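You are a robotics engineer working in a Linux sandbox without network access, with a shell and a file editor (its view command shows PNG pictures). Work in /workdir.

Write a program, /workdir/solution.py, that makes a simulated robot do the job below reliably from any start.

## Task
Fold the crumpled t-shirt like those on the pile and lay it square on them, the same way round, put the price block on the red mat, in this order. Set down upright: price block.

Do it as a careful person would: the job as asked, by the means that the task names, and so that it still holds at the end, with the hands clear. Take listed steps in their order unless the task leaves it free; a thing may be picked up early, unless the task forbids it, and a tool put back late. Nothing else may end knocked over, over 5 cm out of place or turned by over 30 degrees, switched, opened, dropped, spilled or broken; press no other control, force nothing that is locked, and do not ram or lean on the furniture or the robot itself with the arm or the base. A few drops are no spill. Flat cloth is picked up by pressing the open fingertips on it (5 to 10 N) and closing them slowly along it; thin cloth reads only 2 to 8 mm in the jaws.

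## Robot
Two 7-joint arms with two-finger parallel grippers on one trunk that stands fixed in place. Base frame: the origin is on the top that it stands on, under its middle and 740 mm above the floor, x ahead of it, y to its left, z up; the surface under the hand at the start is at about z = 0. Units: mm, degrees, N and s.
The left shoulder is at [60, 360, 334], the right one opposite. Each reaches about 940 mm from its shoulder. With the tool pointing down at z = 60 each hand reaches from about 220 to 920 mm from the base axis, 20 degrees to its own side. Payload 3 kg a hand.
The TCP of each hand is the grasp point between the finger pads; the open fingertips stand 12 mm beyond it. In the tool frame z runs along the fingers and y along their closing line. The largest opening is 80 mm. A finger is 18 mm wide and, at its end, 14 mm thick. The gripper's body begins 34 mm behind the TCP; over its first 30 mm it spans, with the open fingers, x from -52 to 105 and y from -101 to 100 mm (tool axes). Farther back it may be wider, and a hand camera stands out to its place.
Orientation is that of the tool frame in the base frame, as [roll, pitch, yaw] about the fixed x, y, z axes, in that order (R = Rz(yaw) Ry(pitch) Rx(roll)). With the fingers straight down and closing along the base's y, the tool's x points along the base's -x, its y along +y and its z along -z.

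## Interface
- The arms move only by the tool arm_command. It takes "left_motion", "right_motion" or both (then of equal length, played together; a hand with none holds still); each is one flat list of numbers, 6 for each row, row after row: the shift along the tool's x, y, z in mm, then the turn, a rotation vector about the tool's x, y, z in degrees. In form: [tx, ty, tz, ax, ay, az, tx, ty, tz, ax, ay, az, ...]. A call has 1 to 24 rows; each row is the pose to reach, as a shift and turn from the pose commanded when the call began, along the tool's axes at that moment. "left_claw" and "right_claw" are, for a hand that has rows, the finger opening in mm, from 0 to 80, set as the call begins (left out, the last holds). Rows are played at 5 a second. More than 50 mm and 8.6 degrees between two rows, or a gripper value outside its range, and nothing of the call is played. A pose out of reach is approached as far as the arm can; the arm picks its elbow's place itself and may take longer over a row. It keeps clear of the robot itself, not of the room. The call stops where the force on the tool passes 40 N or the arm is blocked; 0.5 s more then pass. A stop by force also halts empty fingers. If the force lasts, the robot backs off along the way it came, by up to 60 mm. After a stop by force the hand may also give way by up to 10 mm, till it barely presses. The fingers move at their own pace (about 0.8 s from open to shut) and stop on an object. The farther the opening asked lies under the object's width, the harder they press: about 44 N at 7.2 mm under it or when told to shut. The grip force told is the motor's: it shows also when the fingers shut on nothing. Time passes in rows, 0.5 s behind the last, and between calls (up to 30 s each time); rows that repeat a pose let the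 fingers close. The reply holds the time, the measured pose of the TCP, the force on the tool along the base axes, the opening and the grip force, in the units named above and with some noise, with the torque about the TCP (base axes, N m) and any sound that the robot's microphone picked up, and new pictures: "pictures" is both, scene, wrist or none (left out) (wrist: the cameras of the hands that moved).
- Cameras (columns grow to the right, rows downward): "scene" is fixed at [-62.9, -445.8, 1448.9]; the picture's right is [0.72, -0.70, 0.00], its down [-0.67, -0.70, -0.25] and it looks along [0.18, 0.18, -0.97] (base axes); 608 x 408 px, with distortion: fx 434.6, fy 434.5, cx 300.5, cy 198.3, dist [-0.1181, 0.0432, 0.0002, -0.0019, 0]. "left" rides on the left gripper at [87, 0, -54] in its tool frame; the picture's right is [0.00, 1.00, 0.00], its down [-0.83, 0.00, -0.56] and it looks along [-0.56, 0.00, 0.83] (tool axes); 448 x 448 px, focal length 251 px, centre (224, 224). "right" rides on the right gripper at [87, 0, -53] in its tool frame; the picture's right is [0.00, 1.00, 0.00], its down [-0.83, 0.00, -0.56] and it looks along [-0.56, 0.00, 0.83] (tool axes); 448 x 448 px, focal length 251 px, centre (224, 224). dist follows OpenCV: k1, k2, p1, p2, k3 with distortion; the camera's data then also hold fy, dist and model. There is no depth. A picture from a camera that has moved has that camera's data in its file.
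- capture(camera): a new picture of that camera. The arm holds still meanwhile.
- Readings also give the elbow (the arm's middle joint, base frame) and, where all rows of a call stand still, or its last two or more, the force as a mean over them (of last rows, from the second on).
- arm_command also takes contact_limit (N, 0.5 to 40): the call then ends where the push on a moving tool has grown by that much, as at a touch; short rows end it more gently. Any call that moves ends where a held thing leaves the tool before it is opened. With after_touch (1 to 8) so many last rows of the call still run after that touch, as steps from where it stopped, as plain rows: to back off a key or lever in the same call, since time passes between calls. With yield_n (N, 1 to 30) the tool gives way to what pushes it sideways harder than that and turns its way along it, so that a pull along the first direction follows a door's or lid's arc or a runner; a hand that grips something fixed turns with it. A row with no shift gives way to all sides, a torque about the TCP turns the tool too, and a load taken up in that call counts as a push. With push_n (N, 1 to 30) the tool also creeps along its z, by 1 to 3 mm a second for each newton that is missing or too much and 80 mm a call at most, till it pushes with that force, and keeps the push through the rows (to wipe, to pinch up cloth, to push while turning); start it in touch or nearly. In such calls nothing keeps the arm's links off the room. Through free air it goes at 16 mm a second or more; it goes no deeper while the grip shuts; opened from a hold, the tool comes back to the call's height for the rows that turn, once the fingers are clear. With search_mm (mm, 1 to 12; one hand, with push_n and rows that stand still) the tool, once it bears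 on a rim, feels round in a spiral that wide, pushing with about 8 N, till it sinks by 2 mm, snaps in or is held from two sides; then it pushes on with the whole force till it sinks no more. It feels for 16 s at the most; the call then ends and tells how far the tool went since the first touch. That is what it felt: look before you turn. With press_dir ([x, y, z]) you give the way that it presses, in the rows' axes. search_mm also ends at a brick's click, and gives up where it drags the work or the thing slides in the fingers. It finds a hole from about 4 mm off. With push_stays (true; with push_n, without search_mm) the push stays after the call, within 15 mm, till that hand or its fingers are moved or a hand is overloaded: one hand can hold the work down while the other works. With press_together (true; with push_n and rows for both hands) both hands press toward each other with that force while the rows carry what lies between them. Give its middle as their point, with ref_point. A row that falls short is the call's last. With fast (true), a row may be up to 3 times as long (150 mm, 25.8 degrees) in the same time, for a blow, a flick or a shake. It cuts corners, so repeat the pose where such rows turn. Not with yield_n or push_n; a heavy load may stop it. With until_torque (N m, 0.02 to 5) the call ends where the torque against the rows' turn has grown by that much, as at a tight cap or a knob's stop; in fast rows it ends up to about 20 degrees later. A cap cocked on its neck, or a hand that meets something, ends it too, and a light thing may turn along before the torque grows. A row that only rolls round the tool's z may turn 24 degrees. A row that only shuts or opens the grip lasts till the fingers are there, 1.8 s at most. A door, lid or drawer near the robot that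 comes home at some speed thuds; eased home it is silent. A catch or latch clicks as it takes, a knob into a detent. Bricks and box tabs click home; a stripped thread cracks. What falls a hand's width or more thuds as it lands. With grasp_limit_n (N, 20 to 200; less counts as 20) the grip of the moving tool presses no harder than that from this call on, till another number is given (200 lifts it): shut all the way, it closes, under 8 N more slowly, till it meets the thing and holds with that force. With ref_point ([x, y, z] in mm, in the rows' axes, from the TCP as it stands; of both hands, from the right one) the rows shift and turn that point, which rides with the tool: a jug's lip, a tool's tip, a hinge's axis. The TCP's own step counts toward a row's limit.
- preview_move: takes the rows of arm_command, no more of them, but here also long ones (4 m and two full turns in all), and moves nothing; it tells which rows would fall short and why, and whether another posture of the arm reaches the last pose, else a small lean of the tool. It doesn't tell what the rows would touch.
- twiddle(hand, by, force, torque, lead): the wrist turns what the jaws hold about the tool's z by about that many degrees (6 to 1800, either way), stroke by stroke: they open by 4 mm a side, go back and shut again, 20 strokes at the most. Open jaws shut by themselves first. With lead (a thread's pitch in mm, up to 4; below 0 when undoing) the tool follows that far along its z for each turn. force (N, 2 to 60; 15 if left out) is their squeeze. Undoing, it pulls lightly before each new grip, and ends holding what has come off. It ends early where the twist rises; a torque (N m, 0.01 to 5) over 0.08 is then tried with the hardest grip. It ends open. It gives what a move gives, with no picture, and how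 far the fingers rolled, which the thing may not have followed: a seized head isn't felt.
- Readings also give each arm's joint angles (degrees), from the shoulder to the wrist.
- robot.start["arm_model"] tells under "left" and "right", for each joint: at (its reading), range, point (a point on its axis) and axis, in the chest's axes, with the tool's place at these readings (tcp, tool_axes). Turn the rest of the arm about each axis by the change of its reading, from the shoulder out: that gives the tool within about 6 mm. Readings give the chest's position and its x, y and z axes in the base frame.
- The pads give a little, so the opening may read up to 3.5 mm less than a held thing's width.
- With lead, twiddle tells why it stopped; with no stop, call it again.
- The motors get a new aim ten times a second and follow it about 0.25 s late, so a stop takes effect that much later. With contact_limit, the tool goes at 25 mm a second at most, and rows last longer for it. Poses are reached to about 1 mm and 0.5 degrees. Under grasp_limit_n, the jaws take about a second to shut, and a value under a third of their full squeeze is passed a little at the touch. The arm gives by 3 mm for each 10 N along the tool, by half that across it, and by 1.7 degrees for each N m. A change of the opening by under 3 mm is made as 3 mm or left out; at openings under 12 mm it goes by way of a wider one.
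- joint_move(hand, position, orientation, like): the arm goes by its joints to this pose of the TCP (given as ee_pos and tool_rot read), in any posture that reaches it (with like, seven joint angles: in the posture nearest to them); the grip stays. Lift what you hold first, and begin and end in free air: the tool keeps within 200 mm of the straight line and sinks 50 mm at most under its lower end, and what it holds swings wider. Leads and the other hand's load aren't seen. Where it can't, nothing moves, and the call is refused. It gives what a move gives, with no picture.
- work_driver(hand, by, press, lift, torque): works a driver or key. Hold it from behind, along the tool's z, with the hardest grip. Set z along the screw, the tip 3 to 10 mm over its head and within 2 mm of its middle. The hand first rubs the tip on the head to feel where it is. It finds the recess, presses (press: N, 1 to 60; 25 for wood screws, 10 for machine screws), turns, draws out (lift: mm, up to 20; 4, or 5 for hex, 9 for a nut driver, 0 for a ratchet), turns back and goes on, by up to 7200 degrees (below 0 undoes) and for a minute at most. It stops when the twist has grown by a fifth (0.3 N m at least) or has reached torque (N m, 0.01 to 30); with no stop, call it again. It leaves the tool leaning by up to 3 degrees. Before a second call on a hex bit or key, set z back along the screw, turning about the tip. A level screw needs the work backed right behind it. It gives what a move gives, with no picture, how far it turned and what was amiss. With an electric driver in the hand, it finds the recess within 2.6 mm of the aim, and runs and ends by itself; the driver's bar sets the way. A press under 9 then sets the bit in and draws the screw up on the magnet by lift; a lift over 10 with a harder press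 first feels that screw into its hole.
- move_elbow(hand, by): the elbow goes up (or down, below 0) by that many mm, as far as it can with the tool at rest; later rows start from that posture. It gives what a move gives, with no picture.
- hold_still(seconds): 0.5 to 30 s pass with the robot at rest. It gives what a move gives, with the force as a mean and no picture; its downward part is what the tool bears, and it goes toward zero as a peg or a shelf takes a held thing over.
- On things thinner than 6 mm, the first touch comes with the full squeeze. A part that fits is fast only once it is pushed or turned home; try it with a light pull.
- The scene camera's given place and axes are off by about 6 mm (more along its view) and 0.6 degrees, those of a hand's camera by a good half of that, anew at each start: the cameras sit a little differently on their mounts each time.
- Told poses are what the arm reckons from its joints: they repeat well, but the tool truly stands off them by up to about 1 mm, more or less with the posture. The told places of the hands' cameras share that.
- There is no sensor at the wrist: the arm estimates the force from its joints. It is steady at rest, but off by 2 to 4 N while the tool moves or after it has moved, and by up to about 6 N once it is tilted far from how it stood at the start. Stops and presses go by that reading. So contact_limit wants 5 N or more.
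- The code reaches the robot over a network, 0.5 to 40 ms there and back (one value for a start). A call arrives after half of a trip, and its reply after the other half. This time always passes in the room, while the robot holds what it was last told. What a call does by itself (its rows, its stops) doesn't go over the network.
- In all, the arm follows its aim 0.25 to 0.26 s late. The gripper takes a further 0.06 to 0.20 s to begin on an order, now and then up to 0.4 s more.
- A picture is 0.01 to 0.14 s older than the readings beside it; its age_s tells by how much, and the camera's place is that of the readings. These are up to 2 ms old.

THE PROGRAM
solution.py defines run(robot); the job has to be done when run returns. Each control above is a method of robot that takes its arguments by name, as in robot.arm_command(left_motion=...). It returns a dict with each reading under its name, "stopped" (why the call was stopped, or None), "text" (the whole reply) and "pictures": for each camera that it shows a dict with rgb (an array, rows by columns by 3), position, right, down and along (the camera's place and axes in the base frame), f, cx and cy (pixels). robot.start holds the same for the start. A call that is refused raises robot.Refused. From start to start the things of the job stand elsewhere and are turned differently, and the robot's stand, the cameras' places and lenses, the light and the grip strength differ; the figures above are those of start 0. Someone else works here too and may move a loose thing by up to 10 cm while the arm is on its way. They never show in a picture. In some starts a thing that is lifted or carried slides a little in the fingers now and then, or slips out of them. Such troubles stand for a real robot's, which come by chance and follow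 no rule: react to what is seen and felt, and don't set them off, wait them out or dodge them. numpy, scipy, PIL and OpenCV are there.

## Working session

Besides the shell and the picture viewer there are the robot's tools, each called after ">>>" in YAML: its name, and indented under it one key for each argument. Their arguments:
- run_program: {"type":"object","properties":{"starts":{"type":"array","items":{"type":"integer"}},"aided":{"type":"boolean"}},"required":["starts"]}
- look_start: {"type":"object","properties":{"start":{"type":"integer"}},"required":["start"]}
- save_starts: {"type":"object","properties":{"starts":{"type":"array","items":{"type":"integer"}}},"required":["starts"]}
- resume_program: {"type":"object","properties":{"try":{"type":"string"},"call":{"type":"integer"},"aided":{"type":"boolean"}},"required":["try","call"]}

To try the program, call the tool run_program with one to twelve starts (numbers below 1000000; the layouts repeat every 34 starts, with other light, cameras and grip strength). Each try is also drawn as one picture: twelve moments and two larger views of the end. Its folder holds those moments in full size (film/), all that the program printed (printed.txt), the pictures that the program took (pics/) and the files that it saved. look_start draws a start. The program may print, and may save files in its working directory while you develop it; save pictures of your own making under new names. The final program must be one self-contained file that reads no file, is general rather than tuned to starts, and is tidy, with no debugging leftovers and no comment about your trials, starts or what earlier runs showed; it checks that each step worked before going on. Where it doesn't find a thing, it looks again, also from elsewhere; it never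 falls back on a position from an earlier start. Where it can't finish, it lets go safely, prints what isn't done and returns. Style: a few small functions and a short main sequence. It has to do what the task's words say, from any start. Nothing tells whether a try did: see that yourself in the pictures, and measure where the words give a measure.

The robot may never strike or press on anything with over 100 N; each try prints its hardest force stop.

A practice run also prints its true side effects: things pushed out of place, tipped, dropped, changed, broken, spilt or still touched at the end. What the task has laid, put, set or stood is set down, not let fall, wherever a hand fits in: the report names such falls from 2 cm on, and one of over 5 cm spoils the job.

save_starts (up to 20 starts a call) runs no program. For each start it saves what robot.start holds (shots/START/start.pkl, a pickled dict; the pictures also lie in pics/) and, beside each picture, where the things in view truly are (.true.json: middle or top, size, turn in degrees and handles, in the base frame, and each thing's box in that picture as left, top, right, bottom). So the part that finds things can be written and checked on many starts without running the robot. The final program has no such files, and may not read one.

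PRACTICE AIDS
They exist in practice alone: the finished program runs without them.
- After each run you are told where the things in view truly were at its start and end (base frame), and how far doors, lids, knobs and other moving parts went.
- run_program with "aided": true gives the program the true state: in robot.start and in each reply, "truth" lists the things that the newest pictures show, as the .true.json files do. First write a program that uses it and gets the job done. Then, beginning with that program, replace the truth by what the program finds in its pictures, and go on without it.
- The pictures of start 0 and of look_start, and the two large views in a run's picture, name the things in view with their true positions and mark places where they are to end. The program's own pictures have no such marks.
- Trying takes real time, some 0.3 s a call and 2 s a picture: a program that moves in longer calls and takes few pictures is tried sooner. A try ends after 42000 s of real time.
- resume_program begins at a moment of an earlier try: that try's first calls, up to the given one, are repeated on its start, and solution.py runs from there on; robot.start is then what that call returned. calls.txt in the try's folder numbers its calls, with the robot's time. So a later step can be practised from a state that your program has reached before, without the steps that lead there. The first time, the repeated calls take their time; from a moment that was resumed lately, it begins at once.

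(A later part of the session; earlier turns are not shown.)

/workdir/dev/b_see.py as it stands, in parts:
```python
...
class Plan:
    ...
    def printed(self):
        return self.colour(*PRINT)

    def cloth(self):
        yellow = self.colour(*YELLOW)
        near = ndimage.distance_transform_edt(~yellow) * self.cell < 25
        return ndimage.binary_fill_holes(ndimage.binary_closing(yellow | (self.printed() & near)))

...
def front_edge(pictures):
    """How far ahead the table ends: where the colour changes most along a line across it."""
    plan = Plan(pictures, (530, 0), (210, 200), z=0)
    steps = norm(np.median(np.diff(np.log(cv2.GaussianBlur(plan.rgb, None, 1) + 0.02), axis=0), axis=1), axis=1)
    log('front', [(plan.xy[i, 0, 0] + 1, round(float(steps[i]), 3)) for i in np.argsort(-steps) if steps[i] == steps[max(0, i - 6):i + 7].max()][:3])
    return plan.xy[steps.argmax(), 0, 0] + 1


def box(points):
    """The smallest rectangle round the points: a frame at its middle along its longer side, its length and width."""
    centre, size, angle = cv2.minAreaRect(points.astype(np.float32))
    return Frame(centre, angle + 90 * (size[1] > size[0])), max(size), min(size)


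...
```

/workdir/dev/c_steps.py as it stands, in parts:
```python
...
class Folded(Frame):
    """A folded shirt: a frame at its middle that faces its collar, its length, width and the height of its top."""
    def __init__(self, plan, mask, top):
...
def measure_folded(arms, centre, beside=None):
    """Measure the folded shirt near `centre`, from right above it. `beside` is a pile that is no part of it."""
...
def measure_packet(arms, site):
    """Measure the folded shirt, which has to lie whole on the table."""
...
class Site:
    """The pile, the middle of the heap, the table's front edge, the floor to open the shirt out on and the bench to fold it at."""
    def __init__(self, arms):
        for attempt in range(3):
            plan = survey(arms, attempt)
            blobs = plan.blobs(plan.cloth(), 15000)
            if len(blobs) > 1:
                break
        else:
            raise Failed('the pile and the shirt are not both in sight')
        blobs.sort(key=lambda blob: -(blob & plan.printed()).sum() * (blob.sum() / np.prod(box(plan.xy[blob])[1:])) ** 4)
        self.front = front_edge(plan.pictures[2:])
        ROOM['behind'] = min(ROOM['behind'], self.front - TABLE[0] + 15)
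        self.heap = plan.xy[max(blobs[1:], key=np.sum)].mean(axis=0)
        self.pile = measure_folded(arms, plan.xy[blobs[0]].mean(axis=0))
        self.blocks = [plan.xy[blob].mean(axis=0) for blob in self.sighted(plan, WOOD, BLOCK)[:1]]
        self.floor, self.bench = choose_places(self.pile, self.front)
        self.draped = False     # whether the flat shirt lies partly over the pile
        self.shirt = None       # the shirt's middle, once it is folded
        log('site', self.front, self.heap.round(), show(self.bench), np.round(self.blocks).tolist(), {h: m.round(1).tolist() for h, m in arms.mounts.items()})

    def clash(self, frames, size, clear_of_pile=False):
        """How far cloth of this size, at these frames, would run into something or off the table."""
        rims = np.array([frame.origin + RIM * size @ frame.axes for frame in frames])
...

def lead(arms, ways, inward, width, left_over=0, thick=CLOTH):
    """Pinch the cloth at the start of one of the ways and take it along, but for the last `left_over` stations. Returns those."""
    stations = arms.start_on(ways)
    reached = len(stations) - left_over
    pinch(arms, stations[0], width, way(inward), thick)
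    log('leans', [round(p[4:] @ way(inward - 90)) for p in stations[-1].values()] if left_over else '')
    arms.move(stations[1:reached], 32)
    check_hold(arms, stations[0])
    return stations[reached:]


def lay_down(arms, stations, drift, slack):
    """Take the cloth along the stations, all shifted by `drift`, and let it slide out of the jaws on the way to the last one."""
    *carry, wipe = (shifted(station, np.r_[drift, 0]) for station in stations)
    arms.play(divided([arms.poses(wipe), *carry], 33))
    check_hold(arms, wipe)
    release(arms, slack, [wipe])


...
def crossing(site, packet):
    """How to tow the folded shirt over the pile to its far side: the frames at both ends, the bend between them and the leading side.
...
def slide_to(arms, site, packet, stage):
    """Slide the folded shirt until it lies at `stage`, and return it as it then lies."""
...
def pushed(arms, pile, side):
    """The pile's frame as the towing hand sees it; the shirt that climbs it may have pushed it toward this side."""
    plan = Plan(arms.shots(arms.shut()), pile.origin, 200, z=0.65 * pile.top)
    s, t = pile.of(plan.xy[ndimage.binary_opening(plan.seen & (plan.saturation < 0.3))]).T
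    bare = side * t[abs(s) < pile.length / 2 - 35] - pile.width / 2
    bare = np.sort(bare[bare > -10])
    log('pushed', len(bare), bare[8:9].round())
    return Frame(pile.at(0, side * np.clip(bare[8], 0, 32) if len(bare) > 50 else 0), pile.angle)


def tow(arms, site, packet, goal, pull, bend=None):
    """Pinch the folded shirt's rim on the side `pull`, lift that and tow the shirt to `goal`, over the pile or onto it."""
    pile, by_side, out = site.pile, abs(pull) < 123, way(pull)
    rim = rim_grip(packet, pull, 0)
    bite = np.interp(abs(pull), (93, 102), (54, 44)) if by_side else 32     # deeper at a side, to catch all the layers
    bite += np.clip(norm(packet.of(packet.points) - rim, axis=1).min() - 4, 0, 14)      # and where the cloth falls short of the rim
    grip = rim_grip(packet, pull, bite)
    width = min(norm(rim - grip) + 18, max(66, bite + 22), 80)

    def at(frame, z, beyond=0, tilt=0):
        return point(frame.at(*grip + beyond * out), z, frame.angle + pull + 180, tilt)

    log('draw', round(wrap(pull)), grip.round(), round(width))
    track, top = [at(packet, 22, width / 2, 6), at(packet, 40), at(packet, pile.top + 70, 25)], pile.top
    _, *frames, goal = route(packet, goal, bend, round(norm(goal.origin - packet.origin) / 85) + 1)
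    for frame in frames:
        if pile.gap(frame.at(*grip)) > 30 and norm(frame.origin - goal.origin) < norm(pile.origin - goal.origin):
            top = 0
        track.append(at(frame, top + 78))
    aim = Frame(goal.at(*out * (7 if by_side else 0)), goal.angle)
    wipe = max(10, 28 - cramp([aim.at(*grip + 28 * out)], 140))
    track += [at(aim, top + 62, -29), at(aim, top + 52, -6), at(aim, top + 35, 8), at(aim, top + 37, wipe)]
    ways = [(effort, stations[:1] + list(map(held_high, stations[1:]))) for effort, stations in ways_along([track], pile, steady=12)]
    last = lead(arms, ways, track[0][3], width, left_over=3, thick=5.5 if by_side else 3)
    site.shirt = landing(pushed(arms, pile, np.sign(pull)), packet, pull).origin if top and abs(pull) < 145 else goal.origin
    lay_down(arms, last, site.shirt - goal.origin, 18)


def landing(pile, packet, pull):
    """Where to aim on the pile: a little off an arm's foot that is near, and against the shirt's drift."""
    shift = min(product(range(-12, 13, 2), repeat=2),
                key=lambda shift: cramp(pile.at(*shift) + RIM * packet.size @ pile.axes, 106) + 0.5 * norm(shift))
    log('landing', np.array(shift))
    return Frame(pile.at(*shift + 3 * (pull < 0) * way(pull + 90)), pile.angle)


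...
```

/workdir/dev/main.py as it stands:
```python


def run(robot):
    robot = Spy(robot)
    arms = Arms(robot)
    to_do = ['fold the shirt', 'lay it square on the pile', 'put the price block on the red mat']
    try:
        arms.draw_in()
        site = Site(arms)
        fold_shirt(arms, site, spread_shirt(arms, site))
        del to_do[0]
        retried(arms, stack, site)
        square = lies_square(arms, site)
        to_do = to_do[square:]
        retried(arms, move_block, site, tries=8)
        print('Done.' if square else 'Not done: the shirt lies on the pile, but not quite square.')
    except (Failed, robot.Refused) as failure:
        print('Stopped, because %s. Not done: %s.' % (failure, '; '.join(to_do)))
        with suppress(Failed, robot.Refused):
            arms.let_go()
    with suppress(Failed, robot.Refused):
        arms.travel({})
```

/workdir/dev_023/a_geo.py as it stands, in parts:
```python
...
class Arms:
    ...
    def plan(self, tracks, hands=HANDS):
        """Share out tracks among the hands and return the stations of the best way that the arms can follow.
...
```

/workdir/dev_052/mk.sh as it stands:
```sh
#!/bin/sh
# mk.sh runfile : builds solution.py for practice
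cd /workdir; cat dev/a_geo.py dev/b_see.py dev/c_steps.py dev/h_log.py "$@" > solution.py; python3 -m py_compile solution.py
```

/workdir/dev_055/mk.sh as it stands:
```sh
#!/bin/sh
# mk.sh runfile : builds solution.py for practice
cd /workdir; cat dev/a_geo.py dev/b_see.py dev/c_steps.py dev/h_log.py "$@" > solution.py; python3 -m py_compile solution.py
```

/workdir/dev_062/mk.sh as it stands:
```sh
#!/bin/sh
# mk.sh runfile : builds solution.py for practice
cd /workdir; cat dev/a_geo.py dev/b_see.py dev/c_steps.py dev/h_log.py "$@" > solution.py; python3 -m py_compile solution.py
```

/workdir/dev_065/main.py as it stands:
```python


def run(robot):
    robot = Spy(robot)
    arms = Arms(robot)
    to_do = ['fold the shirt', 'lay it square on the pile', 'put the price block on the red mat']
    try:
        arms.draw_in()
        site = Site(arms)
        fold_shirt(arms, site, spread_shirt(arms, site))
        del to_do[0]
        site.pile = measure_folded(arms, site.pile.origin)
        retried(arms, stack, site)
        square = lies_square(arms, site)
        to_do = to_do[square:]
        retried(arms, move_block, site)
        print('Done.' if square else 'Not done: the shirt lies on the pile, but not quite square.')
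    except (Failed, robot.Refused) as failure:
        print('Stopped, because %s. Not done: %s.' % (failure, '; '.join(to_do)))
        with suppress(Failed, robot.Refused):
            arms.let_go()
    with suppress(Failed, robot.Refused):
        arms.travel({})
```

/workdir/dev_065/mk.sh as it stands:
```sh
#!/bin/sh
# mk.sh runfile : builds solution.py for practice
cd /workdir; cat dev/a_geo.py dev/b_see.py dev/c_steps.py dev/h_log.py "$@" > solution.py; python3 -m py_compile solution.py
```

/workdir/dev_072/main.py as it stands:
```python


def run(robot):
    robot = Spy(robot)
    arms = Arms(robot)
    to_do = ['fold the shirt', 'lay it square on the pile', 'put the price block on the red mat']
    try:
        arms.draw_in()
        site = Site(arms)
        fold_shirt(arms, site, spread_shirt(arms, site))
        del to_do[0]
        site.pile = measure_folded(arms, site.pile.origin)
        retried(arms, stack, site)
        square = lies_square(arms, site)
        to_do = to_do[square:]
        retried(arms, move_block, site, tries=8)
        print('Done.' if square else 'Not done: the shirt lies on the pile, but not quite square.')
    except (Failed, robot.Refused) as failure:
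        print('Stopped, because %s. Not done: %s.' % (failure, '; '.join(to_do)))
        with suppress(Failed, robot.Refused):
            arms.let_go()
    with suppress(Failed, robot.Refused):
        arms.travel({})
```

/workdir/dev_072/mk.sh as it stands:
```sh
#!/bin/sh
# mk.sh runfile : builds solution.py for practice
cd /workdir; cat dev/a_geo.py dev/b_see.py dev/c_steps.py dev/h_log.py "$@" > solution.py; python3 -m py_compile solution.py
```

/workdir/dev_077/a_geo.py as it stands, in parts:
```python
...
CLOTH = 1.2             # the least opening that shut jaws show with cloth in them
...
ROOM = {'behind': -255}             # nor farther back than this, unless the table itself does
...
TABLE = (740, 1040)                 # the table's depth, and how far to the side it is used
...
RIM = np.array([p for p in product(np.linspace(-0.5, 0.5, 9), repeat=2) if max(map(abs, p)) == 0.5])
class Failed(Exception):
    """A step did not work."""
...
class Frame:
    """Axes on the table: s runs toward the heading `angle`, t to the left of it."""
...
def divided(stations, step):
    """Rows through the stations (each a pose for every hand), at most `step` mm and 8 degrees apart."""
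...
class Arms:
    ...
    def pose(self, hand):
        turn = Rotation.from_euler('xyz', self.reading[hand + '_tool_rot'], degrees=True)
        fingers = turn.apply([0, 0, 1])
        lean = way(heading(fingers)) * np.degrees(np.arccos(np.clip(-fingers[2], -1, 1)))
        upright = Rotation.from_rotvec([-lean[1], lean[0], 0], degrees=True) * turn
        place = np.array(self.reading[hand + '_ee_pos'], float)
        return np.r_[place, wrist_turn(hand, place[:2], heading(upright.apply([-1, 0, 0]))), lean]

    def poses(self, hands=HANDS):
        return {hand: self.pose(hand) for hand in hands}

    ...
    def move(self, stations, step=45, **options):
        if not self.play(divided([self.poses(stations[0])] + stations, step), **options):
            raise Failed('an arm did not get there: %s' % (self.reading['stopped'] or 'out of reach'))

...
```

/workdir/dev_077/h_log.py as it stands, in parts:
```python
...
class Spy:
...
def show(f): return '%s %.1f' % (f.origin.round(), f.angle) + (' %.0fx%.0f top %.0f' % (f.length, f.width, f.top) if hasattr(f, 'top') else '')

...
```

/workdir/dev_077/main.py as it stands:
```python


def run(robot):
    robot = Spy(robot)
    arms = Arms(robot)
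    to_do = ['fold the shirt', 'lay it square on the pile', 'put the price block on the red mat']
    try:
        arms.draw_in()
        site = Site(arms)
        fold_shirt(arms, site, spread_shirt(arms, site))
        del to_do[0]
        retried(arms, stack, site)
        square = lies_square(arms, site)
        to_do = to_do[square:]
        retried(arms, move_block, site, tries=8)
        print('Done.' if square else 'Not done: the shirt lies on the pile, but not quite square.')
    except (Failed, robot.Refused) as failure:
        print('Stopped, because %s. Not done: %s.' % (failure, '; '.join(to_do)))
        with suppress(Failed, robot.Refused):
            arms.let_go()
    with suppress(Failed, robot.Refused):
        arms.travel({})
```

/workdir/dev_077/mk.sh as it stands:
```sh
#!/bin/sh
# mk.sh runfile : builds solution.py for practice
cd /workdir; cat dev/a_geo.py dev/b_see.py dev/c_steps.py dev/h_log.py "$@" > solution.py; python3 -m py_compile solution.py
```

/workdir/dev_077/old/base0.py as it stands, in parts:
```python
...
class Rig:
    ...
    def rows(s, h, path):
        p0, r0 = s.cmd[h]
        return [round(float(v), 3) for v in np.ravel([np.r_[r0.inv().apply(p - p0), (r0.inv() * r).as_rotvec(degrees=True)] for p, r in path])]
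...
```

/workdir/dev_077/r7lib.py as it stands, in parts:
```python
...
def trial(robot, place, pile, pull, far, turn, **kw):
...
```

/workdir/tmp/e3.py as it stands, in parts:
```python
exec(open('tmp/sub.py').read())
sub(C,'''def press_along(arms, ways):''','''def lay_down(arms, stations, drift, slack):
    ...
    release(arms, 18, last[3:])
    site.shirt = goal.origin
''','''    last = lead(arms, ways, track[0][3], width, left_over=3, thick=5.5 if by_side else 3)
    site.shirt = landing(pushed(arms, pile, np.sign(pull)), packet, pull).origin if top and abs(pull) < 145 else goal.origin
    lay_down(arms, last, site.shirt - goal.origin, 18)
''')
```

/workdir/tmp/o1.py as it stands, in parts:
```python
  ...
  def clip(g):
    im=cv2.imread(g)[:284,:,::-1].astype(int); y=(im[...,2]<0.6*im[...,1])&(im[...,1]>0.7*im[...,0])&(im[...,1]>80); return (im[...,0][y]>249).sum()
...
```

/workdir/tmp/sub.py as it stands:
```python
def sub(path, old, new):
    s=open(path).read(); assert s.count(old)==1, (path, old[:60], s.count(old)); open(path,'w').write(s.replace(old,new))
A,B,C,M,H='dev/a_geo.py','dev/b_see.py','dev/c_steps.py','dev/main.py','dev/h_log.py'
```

```bash
cd /workdir; cat > tmp/e4.py <<'E'
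exec(open('tmp/sub.py').read())
sub(C,'''    """The pile's frame as the towing hand sees it; the shirt that climbs it may have pushed it toward this side."""''',
'''    """The pile's middle as the towing hand sees it; the shirt that climbs it may have pushed it toward this side."""''')
sub(C,"    return Frame(pile.at(0, side * np.clip(bare[8], 0, 32) if len(bare) > 50 else 0), pile.angle)","    return pile.at(0, side * np.clip(bare[8], 0, 32) if len(bare) > 50 else 0)")
sub(C,'''    site.shirt = landing(pushed(arms, pile, np.sign(pull)), packet, pull).origin if top and abs(pull) < 145 else goal.origin
''','''    site.shirt = goal.origin
    if top and abs(pull) < 145:
        pile.origin = pushed(arms, pile, np.sign(pull))
        site.shirt = landing(pile, packet, pull).origin
''')
sub(C,'''            blobs = plan.blobs(plan.cloth(), 15000)
            if len(blobs) > 1:
                break
        else:
            raise Failed('the pile and the shirt are not both in sight')
        blobs.sort(key=lambda blob: -(blob & plan.printed()).sum() * (blob.sum() / np.prod(box(plan.xy[blob])[1:])) ** 4)
        self.front = front_edge(plan.pictures[2:])
        ROOM['behind'] = min(ROOM['behind'], self.front - TABLE[0] + 15)
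        self.heap = plan.xy[max(blobs[1:], key=np.sum)].mean(axis=0)
        self.pile = measure_folded(arms, plan.xy[blobs[0]].mean(axis=0))
''','''            self.front = front_edge(plan.pictures[2:])
            ROOM['behind'] = min(ROOM['behind'], self.front - TABLE[0] + 15)
            blobs = plan.blobs(plan.cloth(), 15000)
            blobs.sort(key=lambda blob: -(blob & plan.printed()).sum() * (blob.sum() / np.prod(box(plan.xy[blob])[1:])) ** 4)
            with suppress(Failed):
                if len(blobs) > 1:
                    self.pile = measure_folded(arms, plan.xy[blobs[0]].mean(axis=0))
                    break
        else:
            raise Failed('the pile and the shirt are not both in sight')
        self.heap = plan.xy[max(blobs[1:], key=np.sum)].mean(axis=0)
''')
E
python3 tmp/e4.py; grep -n -B3 -A12 "^cross" runs/077_start449/log.txt | cut -c1-200 | head -60;  grep -n -A40 "^cross" runs/077_start449/log.txt | tail -28| cut -c1-150;  grep -n -A40 "^cross" runs/077_start444/log.txt | cut -c1-150
```

```text
171-peep -1 12 1
172-stage False (231, '[-134.  761.] 162.7')
173-stage True (0, '[-109.  820.] 162.7')
174:cross (95, '[375. 217.] 267.6', '[ 60. 887.] 266.9', array([260., 457.]), -152)
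175-  ways [('r', 8, 0), ('l', 25, 5), ('l', 51, 21)] 
176-  ways [('r', 13, 3), ('r', 21, 9), ('l', 24, 10)] 
177-144 joi 0 r t=273.2 real=1076  l(330 640 480) F0 o79.5 j-37,0,134,-11 r(304 -106 130) F2 o79.9 j-7,-1,164,-2
178-146 arm 7  t=275.1 real=1083  l(330 640 480) F0 o79.5 j-37,0,134,-11 r(306 -106 30) F1 o79.9 j15,0,161,1
179-147 arm 9 push_n t=277.5 real=1112  l(330 640 480) F0 o79.5 j-37,0,134,-11 r(304 -106 21) F9 o79.9 j17,0,161,1
180-148 arm 16 push_n t=281.2 real=1164  l(330 640 480) F0 o79.5 j-37,0,134,-11 r(320 227 21) F10 o79.9 j45,18,102,-23
181-149 arm 4  t=282.5 real=1174  l(330 640 480) F0 o79.5 j-37,0,134,-11 r(326 222 97) F1 o79.9 j36,22,105,-20
182-150 joi 0 r t=284.2 real=1175  l(330 640 480) F1 o79.5 j-37,0,134,-11 r(517 -52 206) F1 o79.9 j11,-2,123,-4
183-151 joi 0 r t=285.6 real=1176  l(330 640 480) F0 o79.5 j-37,0,134,-11 r(525 -192 257) F0 o79.9 j-2,-7,132,-7
184-152 joi 0 r t=287.0 real=1177  l(330 640 480) F0 o79.5 j-37,0,134,-11 r(533 -308 302) F1 o79.9 j-9,5,134,-8
185-153 joi 0 r t=289.2 real=1178  l(330 640 480) F0 o79.5 j-37,0,134,-11 r(329 -640 480) F1 o79.9 j-37,0,135,-11
186-154 joi 0 l t=293.5 real=1180  l(411 178 330) F0 o79.5 j-17,-2,135,6 r(330 -640 480) F1 o79.9 j-37,0,135,-11
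187-155 shot left [([[407, 136, 10], [338, 158, 8], [393, 215, 12], [467, 248, 12]], [363.0, 118.0, 2.0], 0.28, 35.0)]
188-156 joi 0 l t=294.5 real=1181  l(406 259 330) F0 o79.5 j-23,-3,140,3 r(330 -640 480) F2 o79.9 j-37,0,135,-11
189-157 shot left [([[407, 136, 10], [338, 158, 8], [393, 215, 12], [467, 248, 12]], [363.0, 118.0, 2.0], 0.28, 35.0)]
190-folded [371. 219.] -92.9 225x189 top 21
191-draw -152 [-81. -56.] 54
192-  ways [('l', 53, 18), ('l', 157, 101), ('r', 1452, 1397)] 
193-158 joi 0 l t=296.5 real=1183  l(306 327 122) F-1 o79.5 j-7,-14,163,19 r(330 -640 480) F1 o79.9 j-37,0,135,-11
194-160 arm 11  t=299.3 real=1200  l(308 328 20) F3 o54.5 j13,-8,162,40 r(330 -640 480) F1 o79.9 j-37,0,135,-11
195-161 arm 1  t=300.0 real=1207  l(308 328 20) F3 o54.5 j13,-8,162,40 r(330 -640 480) F1 o79.9 j-37,0,135,-11
196-162 arm 5  t=302.0 real=1234  l(320 304 21) F7 o7.4 j14,-6,160,42 r(330 -640 480) F2 o79.9 j-37,0,135,-11
197-leans [26]
198-truepile (120.0, 604.0, -150.0)
199-163 arm 24  t=307.4 real=1310  l(92 788 79) F-1 o7.3 j22,-42,139,-8 r(330 -640 480) F1 o79.9 j-37,0,135,-11
200-164 arm 4  t=308.7 real=1329  l(52 877 78) F-1 o7.3 j32,-38,124,-3 r(330 -640 480) F2 o79.9 j-37,0,135,-11
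201-peek0 
202-165 arm 3  t=309.8 real=1342  l(20 944 62) F-2 o7.3 j42,-34,109,0 r(330 -640 480) F2 o79.9 j-37,0,135,-11
203-peek1 
204-166 arm 2  t=310.7 real=1353  l(5 977 35) F0 o7.3 j49,-32,100,2 r(330 -640 480) F2 o79.9 j-37,0,135,-11
205-167 arm 8  t=313.3 real=1370  l(12 1003 74) F-1 o32.3 j49,-33,94,3 r(330 -640 480) F1 o79.9 j-37,0,135,-11
206-168 arm 4  t=314.6 real=1371  l(12 1002 143) F-1 o79.9 j42,-36,95,0 r(330 -640 480) F1 o79.9 j-37,0,135,-11
207-169 joi 0 l t=317.7 real=1373  l(194 586 330) F-1 o79.9 j-42,-1,154,1 r(330 -640 480) F1 o79.9 j-37,0,135,-11
208-170 shot left [([[85, 794, 10], [17, 822, 8], [75, 876, 12], [159, 899, 8]], [41.0, 782.0, 2.0], 0.28, 35.0)]
209-171 joi 0 l t=318.9 real=1374  l(119 611 330) F0 o79.9 j-43,-1,155,-1 r(330 -640 480) F1 o79.9 j-37,0,135,-11
210-172 shot left [([[85, 794, 10], [17, 822, 8], [75, 876, 12], [159, 899, 8]], [41.0, 782.0, 2.0], 0.28, 35.0)]
211-folded [137. 570.] -149.0 243x263 top 33
212-173 joi 0 l t=321.7 real=1376  l(101 919 330) F-1 o79.9 j12,-5,100,1 r(330 -640 480) F1 o79.9 j-37,0,135,-11
213-174 shot left [([[85, 794, 10], [17, 822, 8], [75, 876, 12], [159, 899, 8]], [41.0, 782.0, 2.0], 0.28, 35.0)]
214-175 joi 0 l t=323.4 real=1378  l(21 922 330) F0 o79.9 j12,-4,100,0 r(330 -640 480) F1 o79.9 j-37,0,135,-11
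177:cross (124, '[375. 220.] 263.6', '[  0. 890.] 275.1', array([280., 460.]), -152)
178-  ways [('r', 11, 2), ('l', 25, 5), ('l', 72, 31)] 
179-  ways [('r', 21, 6), ('r', 21, 6), ('l', 25, 9)] 
180-147 joi 0 r t=287.4 real=1074  l(330 640 480) F0 o79.7 j-37,0,134,-11 r(296 -114 130) F1 o79.9 j-8,0,164,-4
181-149 arm 7  t=289.4 real=1080  l(330 640 480) F0 o79.7 j-37,0,134,-11 r(296 -114 30) F2 o79.9 j14,0,163,-1
182-150 arm 9 push_n t=291.6 real=1107  l(330 640 480) F0 o79.7 j-37,0,134,-11 r(297 -114 21) F9 o79.9 j17,0,163,-1
183-151 arm 19 push_n t=296.0 real=1168  l(330 640 480) F0 o79.7 j-37,0,134,-11 r(321 228 21) F11 o79.9 j46,19,102,-24
184-152 arm 3  t=297.1 real=1177  l(330 640 480) F0 o79.7 j-37,0,134,-11 r(328 224 96) F0 o79.9 j37,23,105,-20
185-153 joi 0 r t=299.3 real=1178  l(330 640 480) F1 o79.7 j-37,0,134,-11 r(518 -51 204) F1 o79.9 j11,-2,123,-4
186-154 joi 0 r t=301.3 real=1179  l(330 640 480) F-1 o79.7 j-37,0,134,-11 r(528 -192 257) F2 o79.9 j-1,-7,132,-8
187-155 joi 0 r t=302.8 real=1180  l(330 640 480) F-1 o79.7 j-37,0,134,-11 r(532 -308 301) F2 o79.9 j-9,5,134,-8
188-156 joi 0 r t=305.5 real=1182  l(330 640 480) F-1 o79.7 j-37,0,134,-11 r(331 -639 480) F1 o79.9 j-37,0,135,-11
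189-157 joi 0 l t=309.8 real=1184  l(411 182 330) F1 o79.7 j-17,-2,136,6 r(331 -640 480) F2 o79.9 j-37,0,135,-11
190-158 shot left [([[396, 144, 9], [337, 157, 8], [368, 229, 8], [359, 212, 30]], [339.0, 121.0, 2.0], 0.28, 38.0)]
191-159 joi 0 l t=310.7 real=1185  l(407 262 330) F1 o79.7 j-23,-3,140,3 r(331 -640 480) F1 o79.9 j-37,0,135,-11
192-160 shot left [([[396, 144, 9], [337, 157, 8], [368, 229, 8], [359, 212, 30]], [339.0, 121.0, 2.0], 0.28, 38.0)]
193-folded [373. 217.] -96.5 227x195 top 22
194-draw -152 [-81. -57.] 54
195-  ways [('l', 52, 19), ('l', 153, 98), ('r', 1440, 1386)] 
196-161 joi 0 l t=312.6 real=1187  l(316 330 122) F2 o79.7 j-8,-13,164,16 r(331 -640 480) F1 o79.9 j-37,0,135,-11
197-163 arm 11  t=315.4 real=1201  l(316 329 20) F6 o54.8 j14,-8,161,37 r(331 -640 480) F1 o79.9 j-37,0,135,-11
198-164 arm 1  t=316.1 real=1208  l(316 329 20) F6 o54.8 j14,-8,161,37 r(331 -640 480) F1 o79.9 j-37,0,135,-11
199-165 arm 5  t=318.1 real=1233  l(326 303 21) F8 o7.3 j14,-5,160,38 r(331 -640 480) F1 o79.9 j-37,0,135,-11
200-leans [24]
201-truepile (55.0, 578.0, -166.0)
202-166 arm 24  t=323.4 real=1310  l(78 745 76) F1 o7.0 j18,-46,147,-9 r(331 -640 480) F2 o79.9 j-37,0,135,-11
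203-167 arm 6  t=325.1 real=1335  l(-3 873 79) F1 o7.0 j32,-39,124,0 r(331 -640 480) F1 o79.9 j-37,0,135,-11
204-peek0 
205-168 arm 3  t=326.3 real=1352  l(-48 941 62) F2 o7.0 j43,-35,108,3 r(331 -639 480) F1 o79.9 j-37,0,135,-11
206-peek1 
207-169 arm 2  t=327.2 real=1362  l(-68 973 35) F2 o7.0 j51,-33,98,5 r(331 -640 480) F1 o79.9 j-37,0,135,-11
208-170 arm 8  t=329.7 real=1377  l(-65 997 74) F0 o32.1 j49,-33,93,4 r(331 -640 480) F1 o79.9 j-37,0,135,-11
209-171 arm 4  t=331.1 real=1377  l(-66 998 143) F1 o79.9 j43,-37,93,3 r(331 -640 480) F1 o79.9 j-37,0,135,-11
210-172 joi 0 l t=334.3 real=1379  l(104 601 330) F1 o79.9 j-46,-2,157,0 r(331 -640 480) F1 o79.9 j-37,0,135,-11
211-173 shot left [([[45, 823, 9], [-27, 822, 9], [-5, 898, 9], [-17, 882, 27]], [-1.0, 787.0, 2.0], 0.28, 37.0)]
212-174 joi 0 l t=335.5 real=1380  l(24 606 330) F4 o79.9 j-45,-1,156,-3 r(331 -640 480) F0 o79.9 j-37,0,135,-11
213-175 shot left [([[45, 823, 9], [-27, 822, 9], [-5, 898, 9], [-17, 882, 27]], [-1.0, 787.0, 2.0], 0.28, 37.0)]
214-folded [ 58. 569.] -173.7 237x218 top 34
215-176 joi 0 l t=338.2 real=1383  l(38 926 330) F1 o79.9 j13,-4,99,1 r(331 -640 480) F1 o79.9 j-37,0,135,-11
216-177 shot left [([[45, 823, 9], [-27, 822, 9], [-5, 898, 9], [-17, 882, 27]], [-1.0, 787.0, 2.0], 0.28, 37.0)]
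217-178 joi 0 l t=339.3 real=1384  l(-42 921 330) F3 o79.9 j13,-3,98,0 r(331 -640 480) F0 o79.9 j-37,0,135,-11
```

```bash
cd /workdir; grep -E "^site" runs/077_start449/log.txt runs/077_start444/log.txt; grep -E "^folded" runs/077_start449/log.txt | head -3;  grep -E "^folded" runs/077_start444/log.txt | head -3; cat > dev/r15.py <<'E'


def run(robot):
    robot = Spy(robot); arms = Arms(robot)
    front, block, mounts, p = CASE
    arms.mounts = {h: np.array(m) for h, m in mounts.items()}
    site = Site.__new__(Site); site.front, site.blocks, site.shirt = front, [np.array(block)], np.array([373., 218.])
    pile = site.pile = Folded.__new__(Folded); Frame.__init__(pile, p[:2], p[2])
    pile.length, pile.width = pile.size = np.array([225., 185.]); pile.top = 34; pile.rim = pile.origin + RIM * pile.size @ pile.axes
    packet = measure_packet(arms, site)
    if SPLIT:
        play = Arms.play
        def split(self, rows, claw=None, **o):
            if len(rows) < 20: return play(self, rows, claw, **o)
            for i in range(0, len(rows), 2):
                play(self, rows[i:i + 2], claw, pictures='scene', **o); print(self.pose('left').round()[:3], [(t['centre'], t['yaw']) for n, t in robot.truth.items() if 'folded' in n])
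            return True
        Arms.play = split
    trial(arms, site, packet)
    k = measure_packet(arms, site)
    print('packet', show(k), [(t['centre'], t['yaw']) for n, t in robot.truth.items() if 'folded' in n])
E
```

```text
runs/077_start449/log.txt:site 471.0 [163.  84.] [69.  0.] 0.0 [[371.0, 686.0]] {'left': [-3.4, 0.4, 3.6], 'right': [2.7, -1.6, 2.5]}
runs/077_start444/log.txt:site 469.0 [141.  96.] [67.  0.] 0.0 [[379.0, 769.0]] {'left': [0.4, -1.7, -1.3], 'right': [-2.0, -1.6, 3.1]}
folded [146. 567.] 162.3 225x185 top 33
folded [146. 567.] 162.7 224x184 top 34
folded [ 294. -159.] 176.6 226x190 top 24
folded [ 62. 570.] 167.2 225x184 top 34
folded [ 62. 570.] 167.0 225x184 top 34
folded [ 284. -167.] 169.2 227x192 top 24
```

```bash
cd /workdir; sed -n 140,147p runs/077_start449/calls.txt | cut -c1-120; sed -i 's/np.array(\[373., 218.\])/np.array([294., -159.])/' dev/r15.py; cat > tmp/p.py <<'E'

CASE = 471, [371., 686.], {'left': [-3.4, 0.4, 3.6], 'right': [2.7, -1.6, 2.5]}, (146, 567, 162.5)
SPLIT = True
def trial(arms, site, packet):
    start, end, bend, pull = crossing(site, packet)
    tow(arms, site, slide_to(arms, site, packet, start), end, pull, bend)
E
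sh dev/mk.sh dev/r15.py tmp/p.py
```

```text
140 267.4 s joint_move
141 267.4 s capture
142 268.6 s joint_move
143 268.6 s capture
144 273.2 s joint_move
145 273.2 s preview_move
146 275.1 s arm_command
147 277.5 s arm_command
```

>>> resume_program:
  try: "077_start449"
  call: 143
  aided: true

```text
start 449: the program ran to its end; ended at 328 s after 46 calls; force stops 0; side effects: none; picture: runs/078_start449/film.png
truly, at the start (base frame, mm): yellow t-shirt middle [161.0, 88.0, 28.0], its own corners (two of the hem, then the upper outer ends) [[226.0, 78.0, 2.0], [187.0, 161.0, 2.0], [154.0, 184.0, 1.0], [215.0, 12.0, 1.0]], the middle of its top edge [60.0, 97.0, 2.0], 20% lying open; price block middle [374.0, 684.0, 17.0], turned -89.0 degrees; red mat top [375.0, 575.0, 3.0], turned 90.0 degrees; folded yellow t-shirt middle [145.0, 568.0, 31.0], turned 72.0 degrees; folded yellow t-shirt middle [136.0, 566.0, 10.0], turned 70.0 degrees
truly, at the end (base frame, mm): yellow t-shirt middle [55.0, 896.0, 12.0], its own corners (two of the hem, then the upper outer ends) [[79.0, 795.0, 11.0], [12.0, 822.0, 8.0], [73.0, 875.0, 12.0], [157.0, 899.0, 11.0]], the middle of its top edge [39.0, 781.0, 2.0], 29% lying open; price block middle [374.0, 684.0, 17.0], turned -89.0 degrees; red mat top [375.0, 575.0, 3.0], turned 90.0 degrees
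[314. 308.  59.] [([136.0, 566.0, 10.0], 70.0), ([145.0, 568.0, 31.0], 72.0)]
[309. 323. 104.] [([136.0, 566.0, 10.0], 70.0), ([145.0, 568.0, 31.0], 72.0)]
[293. 356. 112.] [([136.0, 566.0, 10.0], 70.0), ([145.0, 568.0, 31.0], 72.0)]
[275. 397. 112.] [([136.0, 566.0, 10.0], 70.0), ([145.0, 568.0, 31.0], 72.0)]
[255. 438. 112.] [([136.0, 566.0, 10.0], 70.0), ([145.0, 568.0, 31.0], 72.0)]
[235. 481. 112.] [([136.0, 566.0, 10.0], 70.0), ([145.0, 568.0, 31.0], 72.0)]
[214. 529. 112.] [([136.0, 566.0, 10.0], 70.0), ([145.0, 568.0, 31.0], 72.0)]
[191. 577. 112.] [([136.0, 566.0, 10.0], 70.0), ([145.0, 568.0, 31.0], 72.0)]
[168. 625. 112.] [([136.0, 566.0, 10.0], 70.0), ([144.0, 569.0, 31.0], 74.0)]
[144. 679.  90.] [([136.0, 566.0, 10.0], 70.0), ([144.0, 569.0, 31.0], 74.0)]
[119. 733.  77.] [([136.0, 566.0, 10.0], 70.0), ([144.0, 569.0, 31.0], 74.0)]
[ 92. 788.  78.] [([136.0, 566.0, 10.0], 70.0), ([144.0, 569.0, 31.0], 74.0)]
[ 72. 833.  79.] [([136.0, 566.0, 10.0], 70.0), ([144.0, 569.0, 31.0], 74.0)]
[ 51. 877.  77.] [([136.0, 566.0, 10.0], 70.0), ([144.0, 569.0, 31.0], 74.0)]
[ 31. 922.  68.] [([136.0, 566.0, 10.0], 70.0), ([144.0, 569.0, 31.0], 74.0)]
[ 20. 944.  62.] [([136.0, 566.0, 10.0], 70.0), ([144.0, 569.0, 31.0], 74.0)]
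packet [ 54. 882.] -100.3 229x197 top 21 [([136.0, 566.0, 10.0], 70.0), ([144.0, 569.0, 31.0], 74.0)]
```

```bash
cd /workdir; sed -i 's/SPLIT = True/SPLIT = False/' tmp/p.py; sh dev/mk.sh dev/r15.py tmp/p.py
```

```text
(no output)
```

>>> resume_program:
  try: "077_start449"
  call: 143
  aided: true

```text
start 449: the program ran to its end; ended at 321 s after 32 calls; force stops 0; side effects: none; picture: runs/079_start449/film.png
truly, at the start (base frame, mm): yellow t-shirt middle [161.0, 88.0, 28.0], its own corners (two of the hem, then the upper outer ends) [[226.0, 78.0, 2.0], [187.0, 161.0, 2.0], [154.0, 184.0, 1.0], [215.0, 12.0, 1.0]], the middle of its top edge [60.0, 97.0, 2.0], 20% lying open; price block middle [374.0, 684.0, 17.0], turned -89.0 degrees; red mat top [375.0, 575.0, 3.0], turned 90.0 degrees; folded yellow t-shirt middle [145.0, 568.0, 31.0], turned 72.0 degrees; folded yellow t-shirt middle [136.0, 566.0, 10.0], turned 70.0 degrees
truly, at the end (base frame, mm): yellow t-shirt middle [58.0, 899.0, 12.0], its own corners (two of the hem, then the upper outer ends) [[84.0, 797.0, 11.0], [16.0, 826.0, 8.0], [76.0, 878.0, 12.0], [159.0, 901.0, 8.0]], the middle of its top edge [41.0, 787.0, 2.0], 28% lying open; price block middle [374.0, 684.0, 17.0], turned -89.0 degrees; red mat top [375.0, 575.0, 3.0], turned 90.0 degrees; folded yellow t-shirt middle [119.0, 602.0, 31.0], turned 118.0 degrees
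packet [ 58. 887.] -98.1 227x198 top 21 [([135.0, 567.0, 10.0], 70.0), ([119.0, 602.0, 31.0], 118.0)]
```

```bash
cd /workdir; cat > tmp/e5.py <<'E'
exec(open('tmp/sub.py').read())
sub(C,"def lead(arms, ways, inward, width, left_over=0, thick=CLOTH):","def lead(arms, ways, inward, width, left_over=0, thick=CLOTH, step=32):")
sub(C,"arms.move(stations[1:reached], 32)","arms.move(stations[1:reached], step)")
sub(C,"thick=5.5 if by_side else 3)","thick=5.5 if by_side else 3, step=STEP)")
E
python3 tmp/e5.py; echo "STEP = 16" >> tmp/p.py;  sh dev/mk.sh dev/r15.py tmp/p.py
```

```text
(no output)
```

>>> resume_program:
  try: "077_start449"
  call: 143
  aided: true

```text
start 449: the program ran to its end; ended at 327 s after 33 calls; force stops 0; side effects: none; picture: runs/080_start449/film.png
truly, at the start (base frame, mm): yellow t-shirt middle [161.0, 88.0, 28.0], its own corners (two of the hem, then the upper outer ends) [[226.0, 78.0, 2.0], [187.0, 161.0, 2.0], [154.0, 184.0, 1.0], [215.0, 12.0, 1.0]], the middle of its top edge [60.0, 97.0, 2.0], 20% lying open; price block middle [374.0, 684.0, 17.0], turned -89.0 degrees; red mat top [375.0, 575.0, 3.0], turned 90.0 degrees; folded yellow t-shirt middle [145.0, 568.0, 31.0], turned 72.0 degrees; folded yellow t-shirt middle [136.0, 566.0, 10.0], turned 70.0 degrees
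truly, at the end (base frame, mm): yellow t-shirt middle [56.0, 895.0, 12.0], its own corners (two of the hem, then the upper outer ends) [[82.0, 795.0, 11.0], [15.0, 821.0, 8.0], [74.0, 876.0, 12.0], [157.0, 900.0, 10.0]], the middle of its top edge [42.0, 781.0, 2.0], 28% lying open; price block middle [374.0, 684.0, 17.0], turned -89.0 degrees; red mat top [375.0, 575.0, 3.0], turned 90.0 degrees
packet [ 57. 883.] -97.1 230x198 top 20 [([136.0, 566.0, 10.0], 70.0), ([144.0, 569.0, 31.0], 74.0)]
```

```bash
cd /workdir; cat > tmp/e6.py <<'E'
exec(open('tmp/sub.py').read())
sub(C,"step=STEP)","step=14)")
sub(C,"arms.play(divided([arms.poses(wipe), *carry], 33))","arms.play(divided([arms.poses(wipe), *carry], 16))")
sub(C,'''lift that and tow the shirt to `goal`, over the pile or onto it."""''','''lift that and tow the shirt to `goal`, over the pile or onto it.

    It goes slowly, or it would take the pile along.
    """''')
E
python3 tmp/e6.py; sh dev/mk.sh dev/main.py
```

```text
(no output)
```

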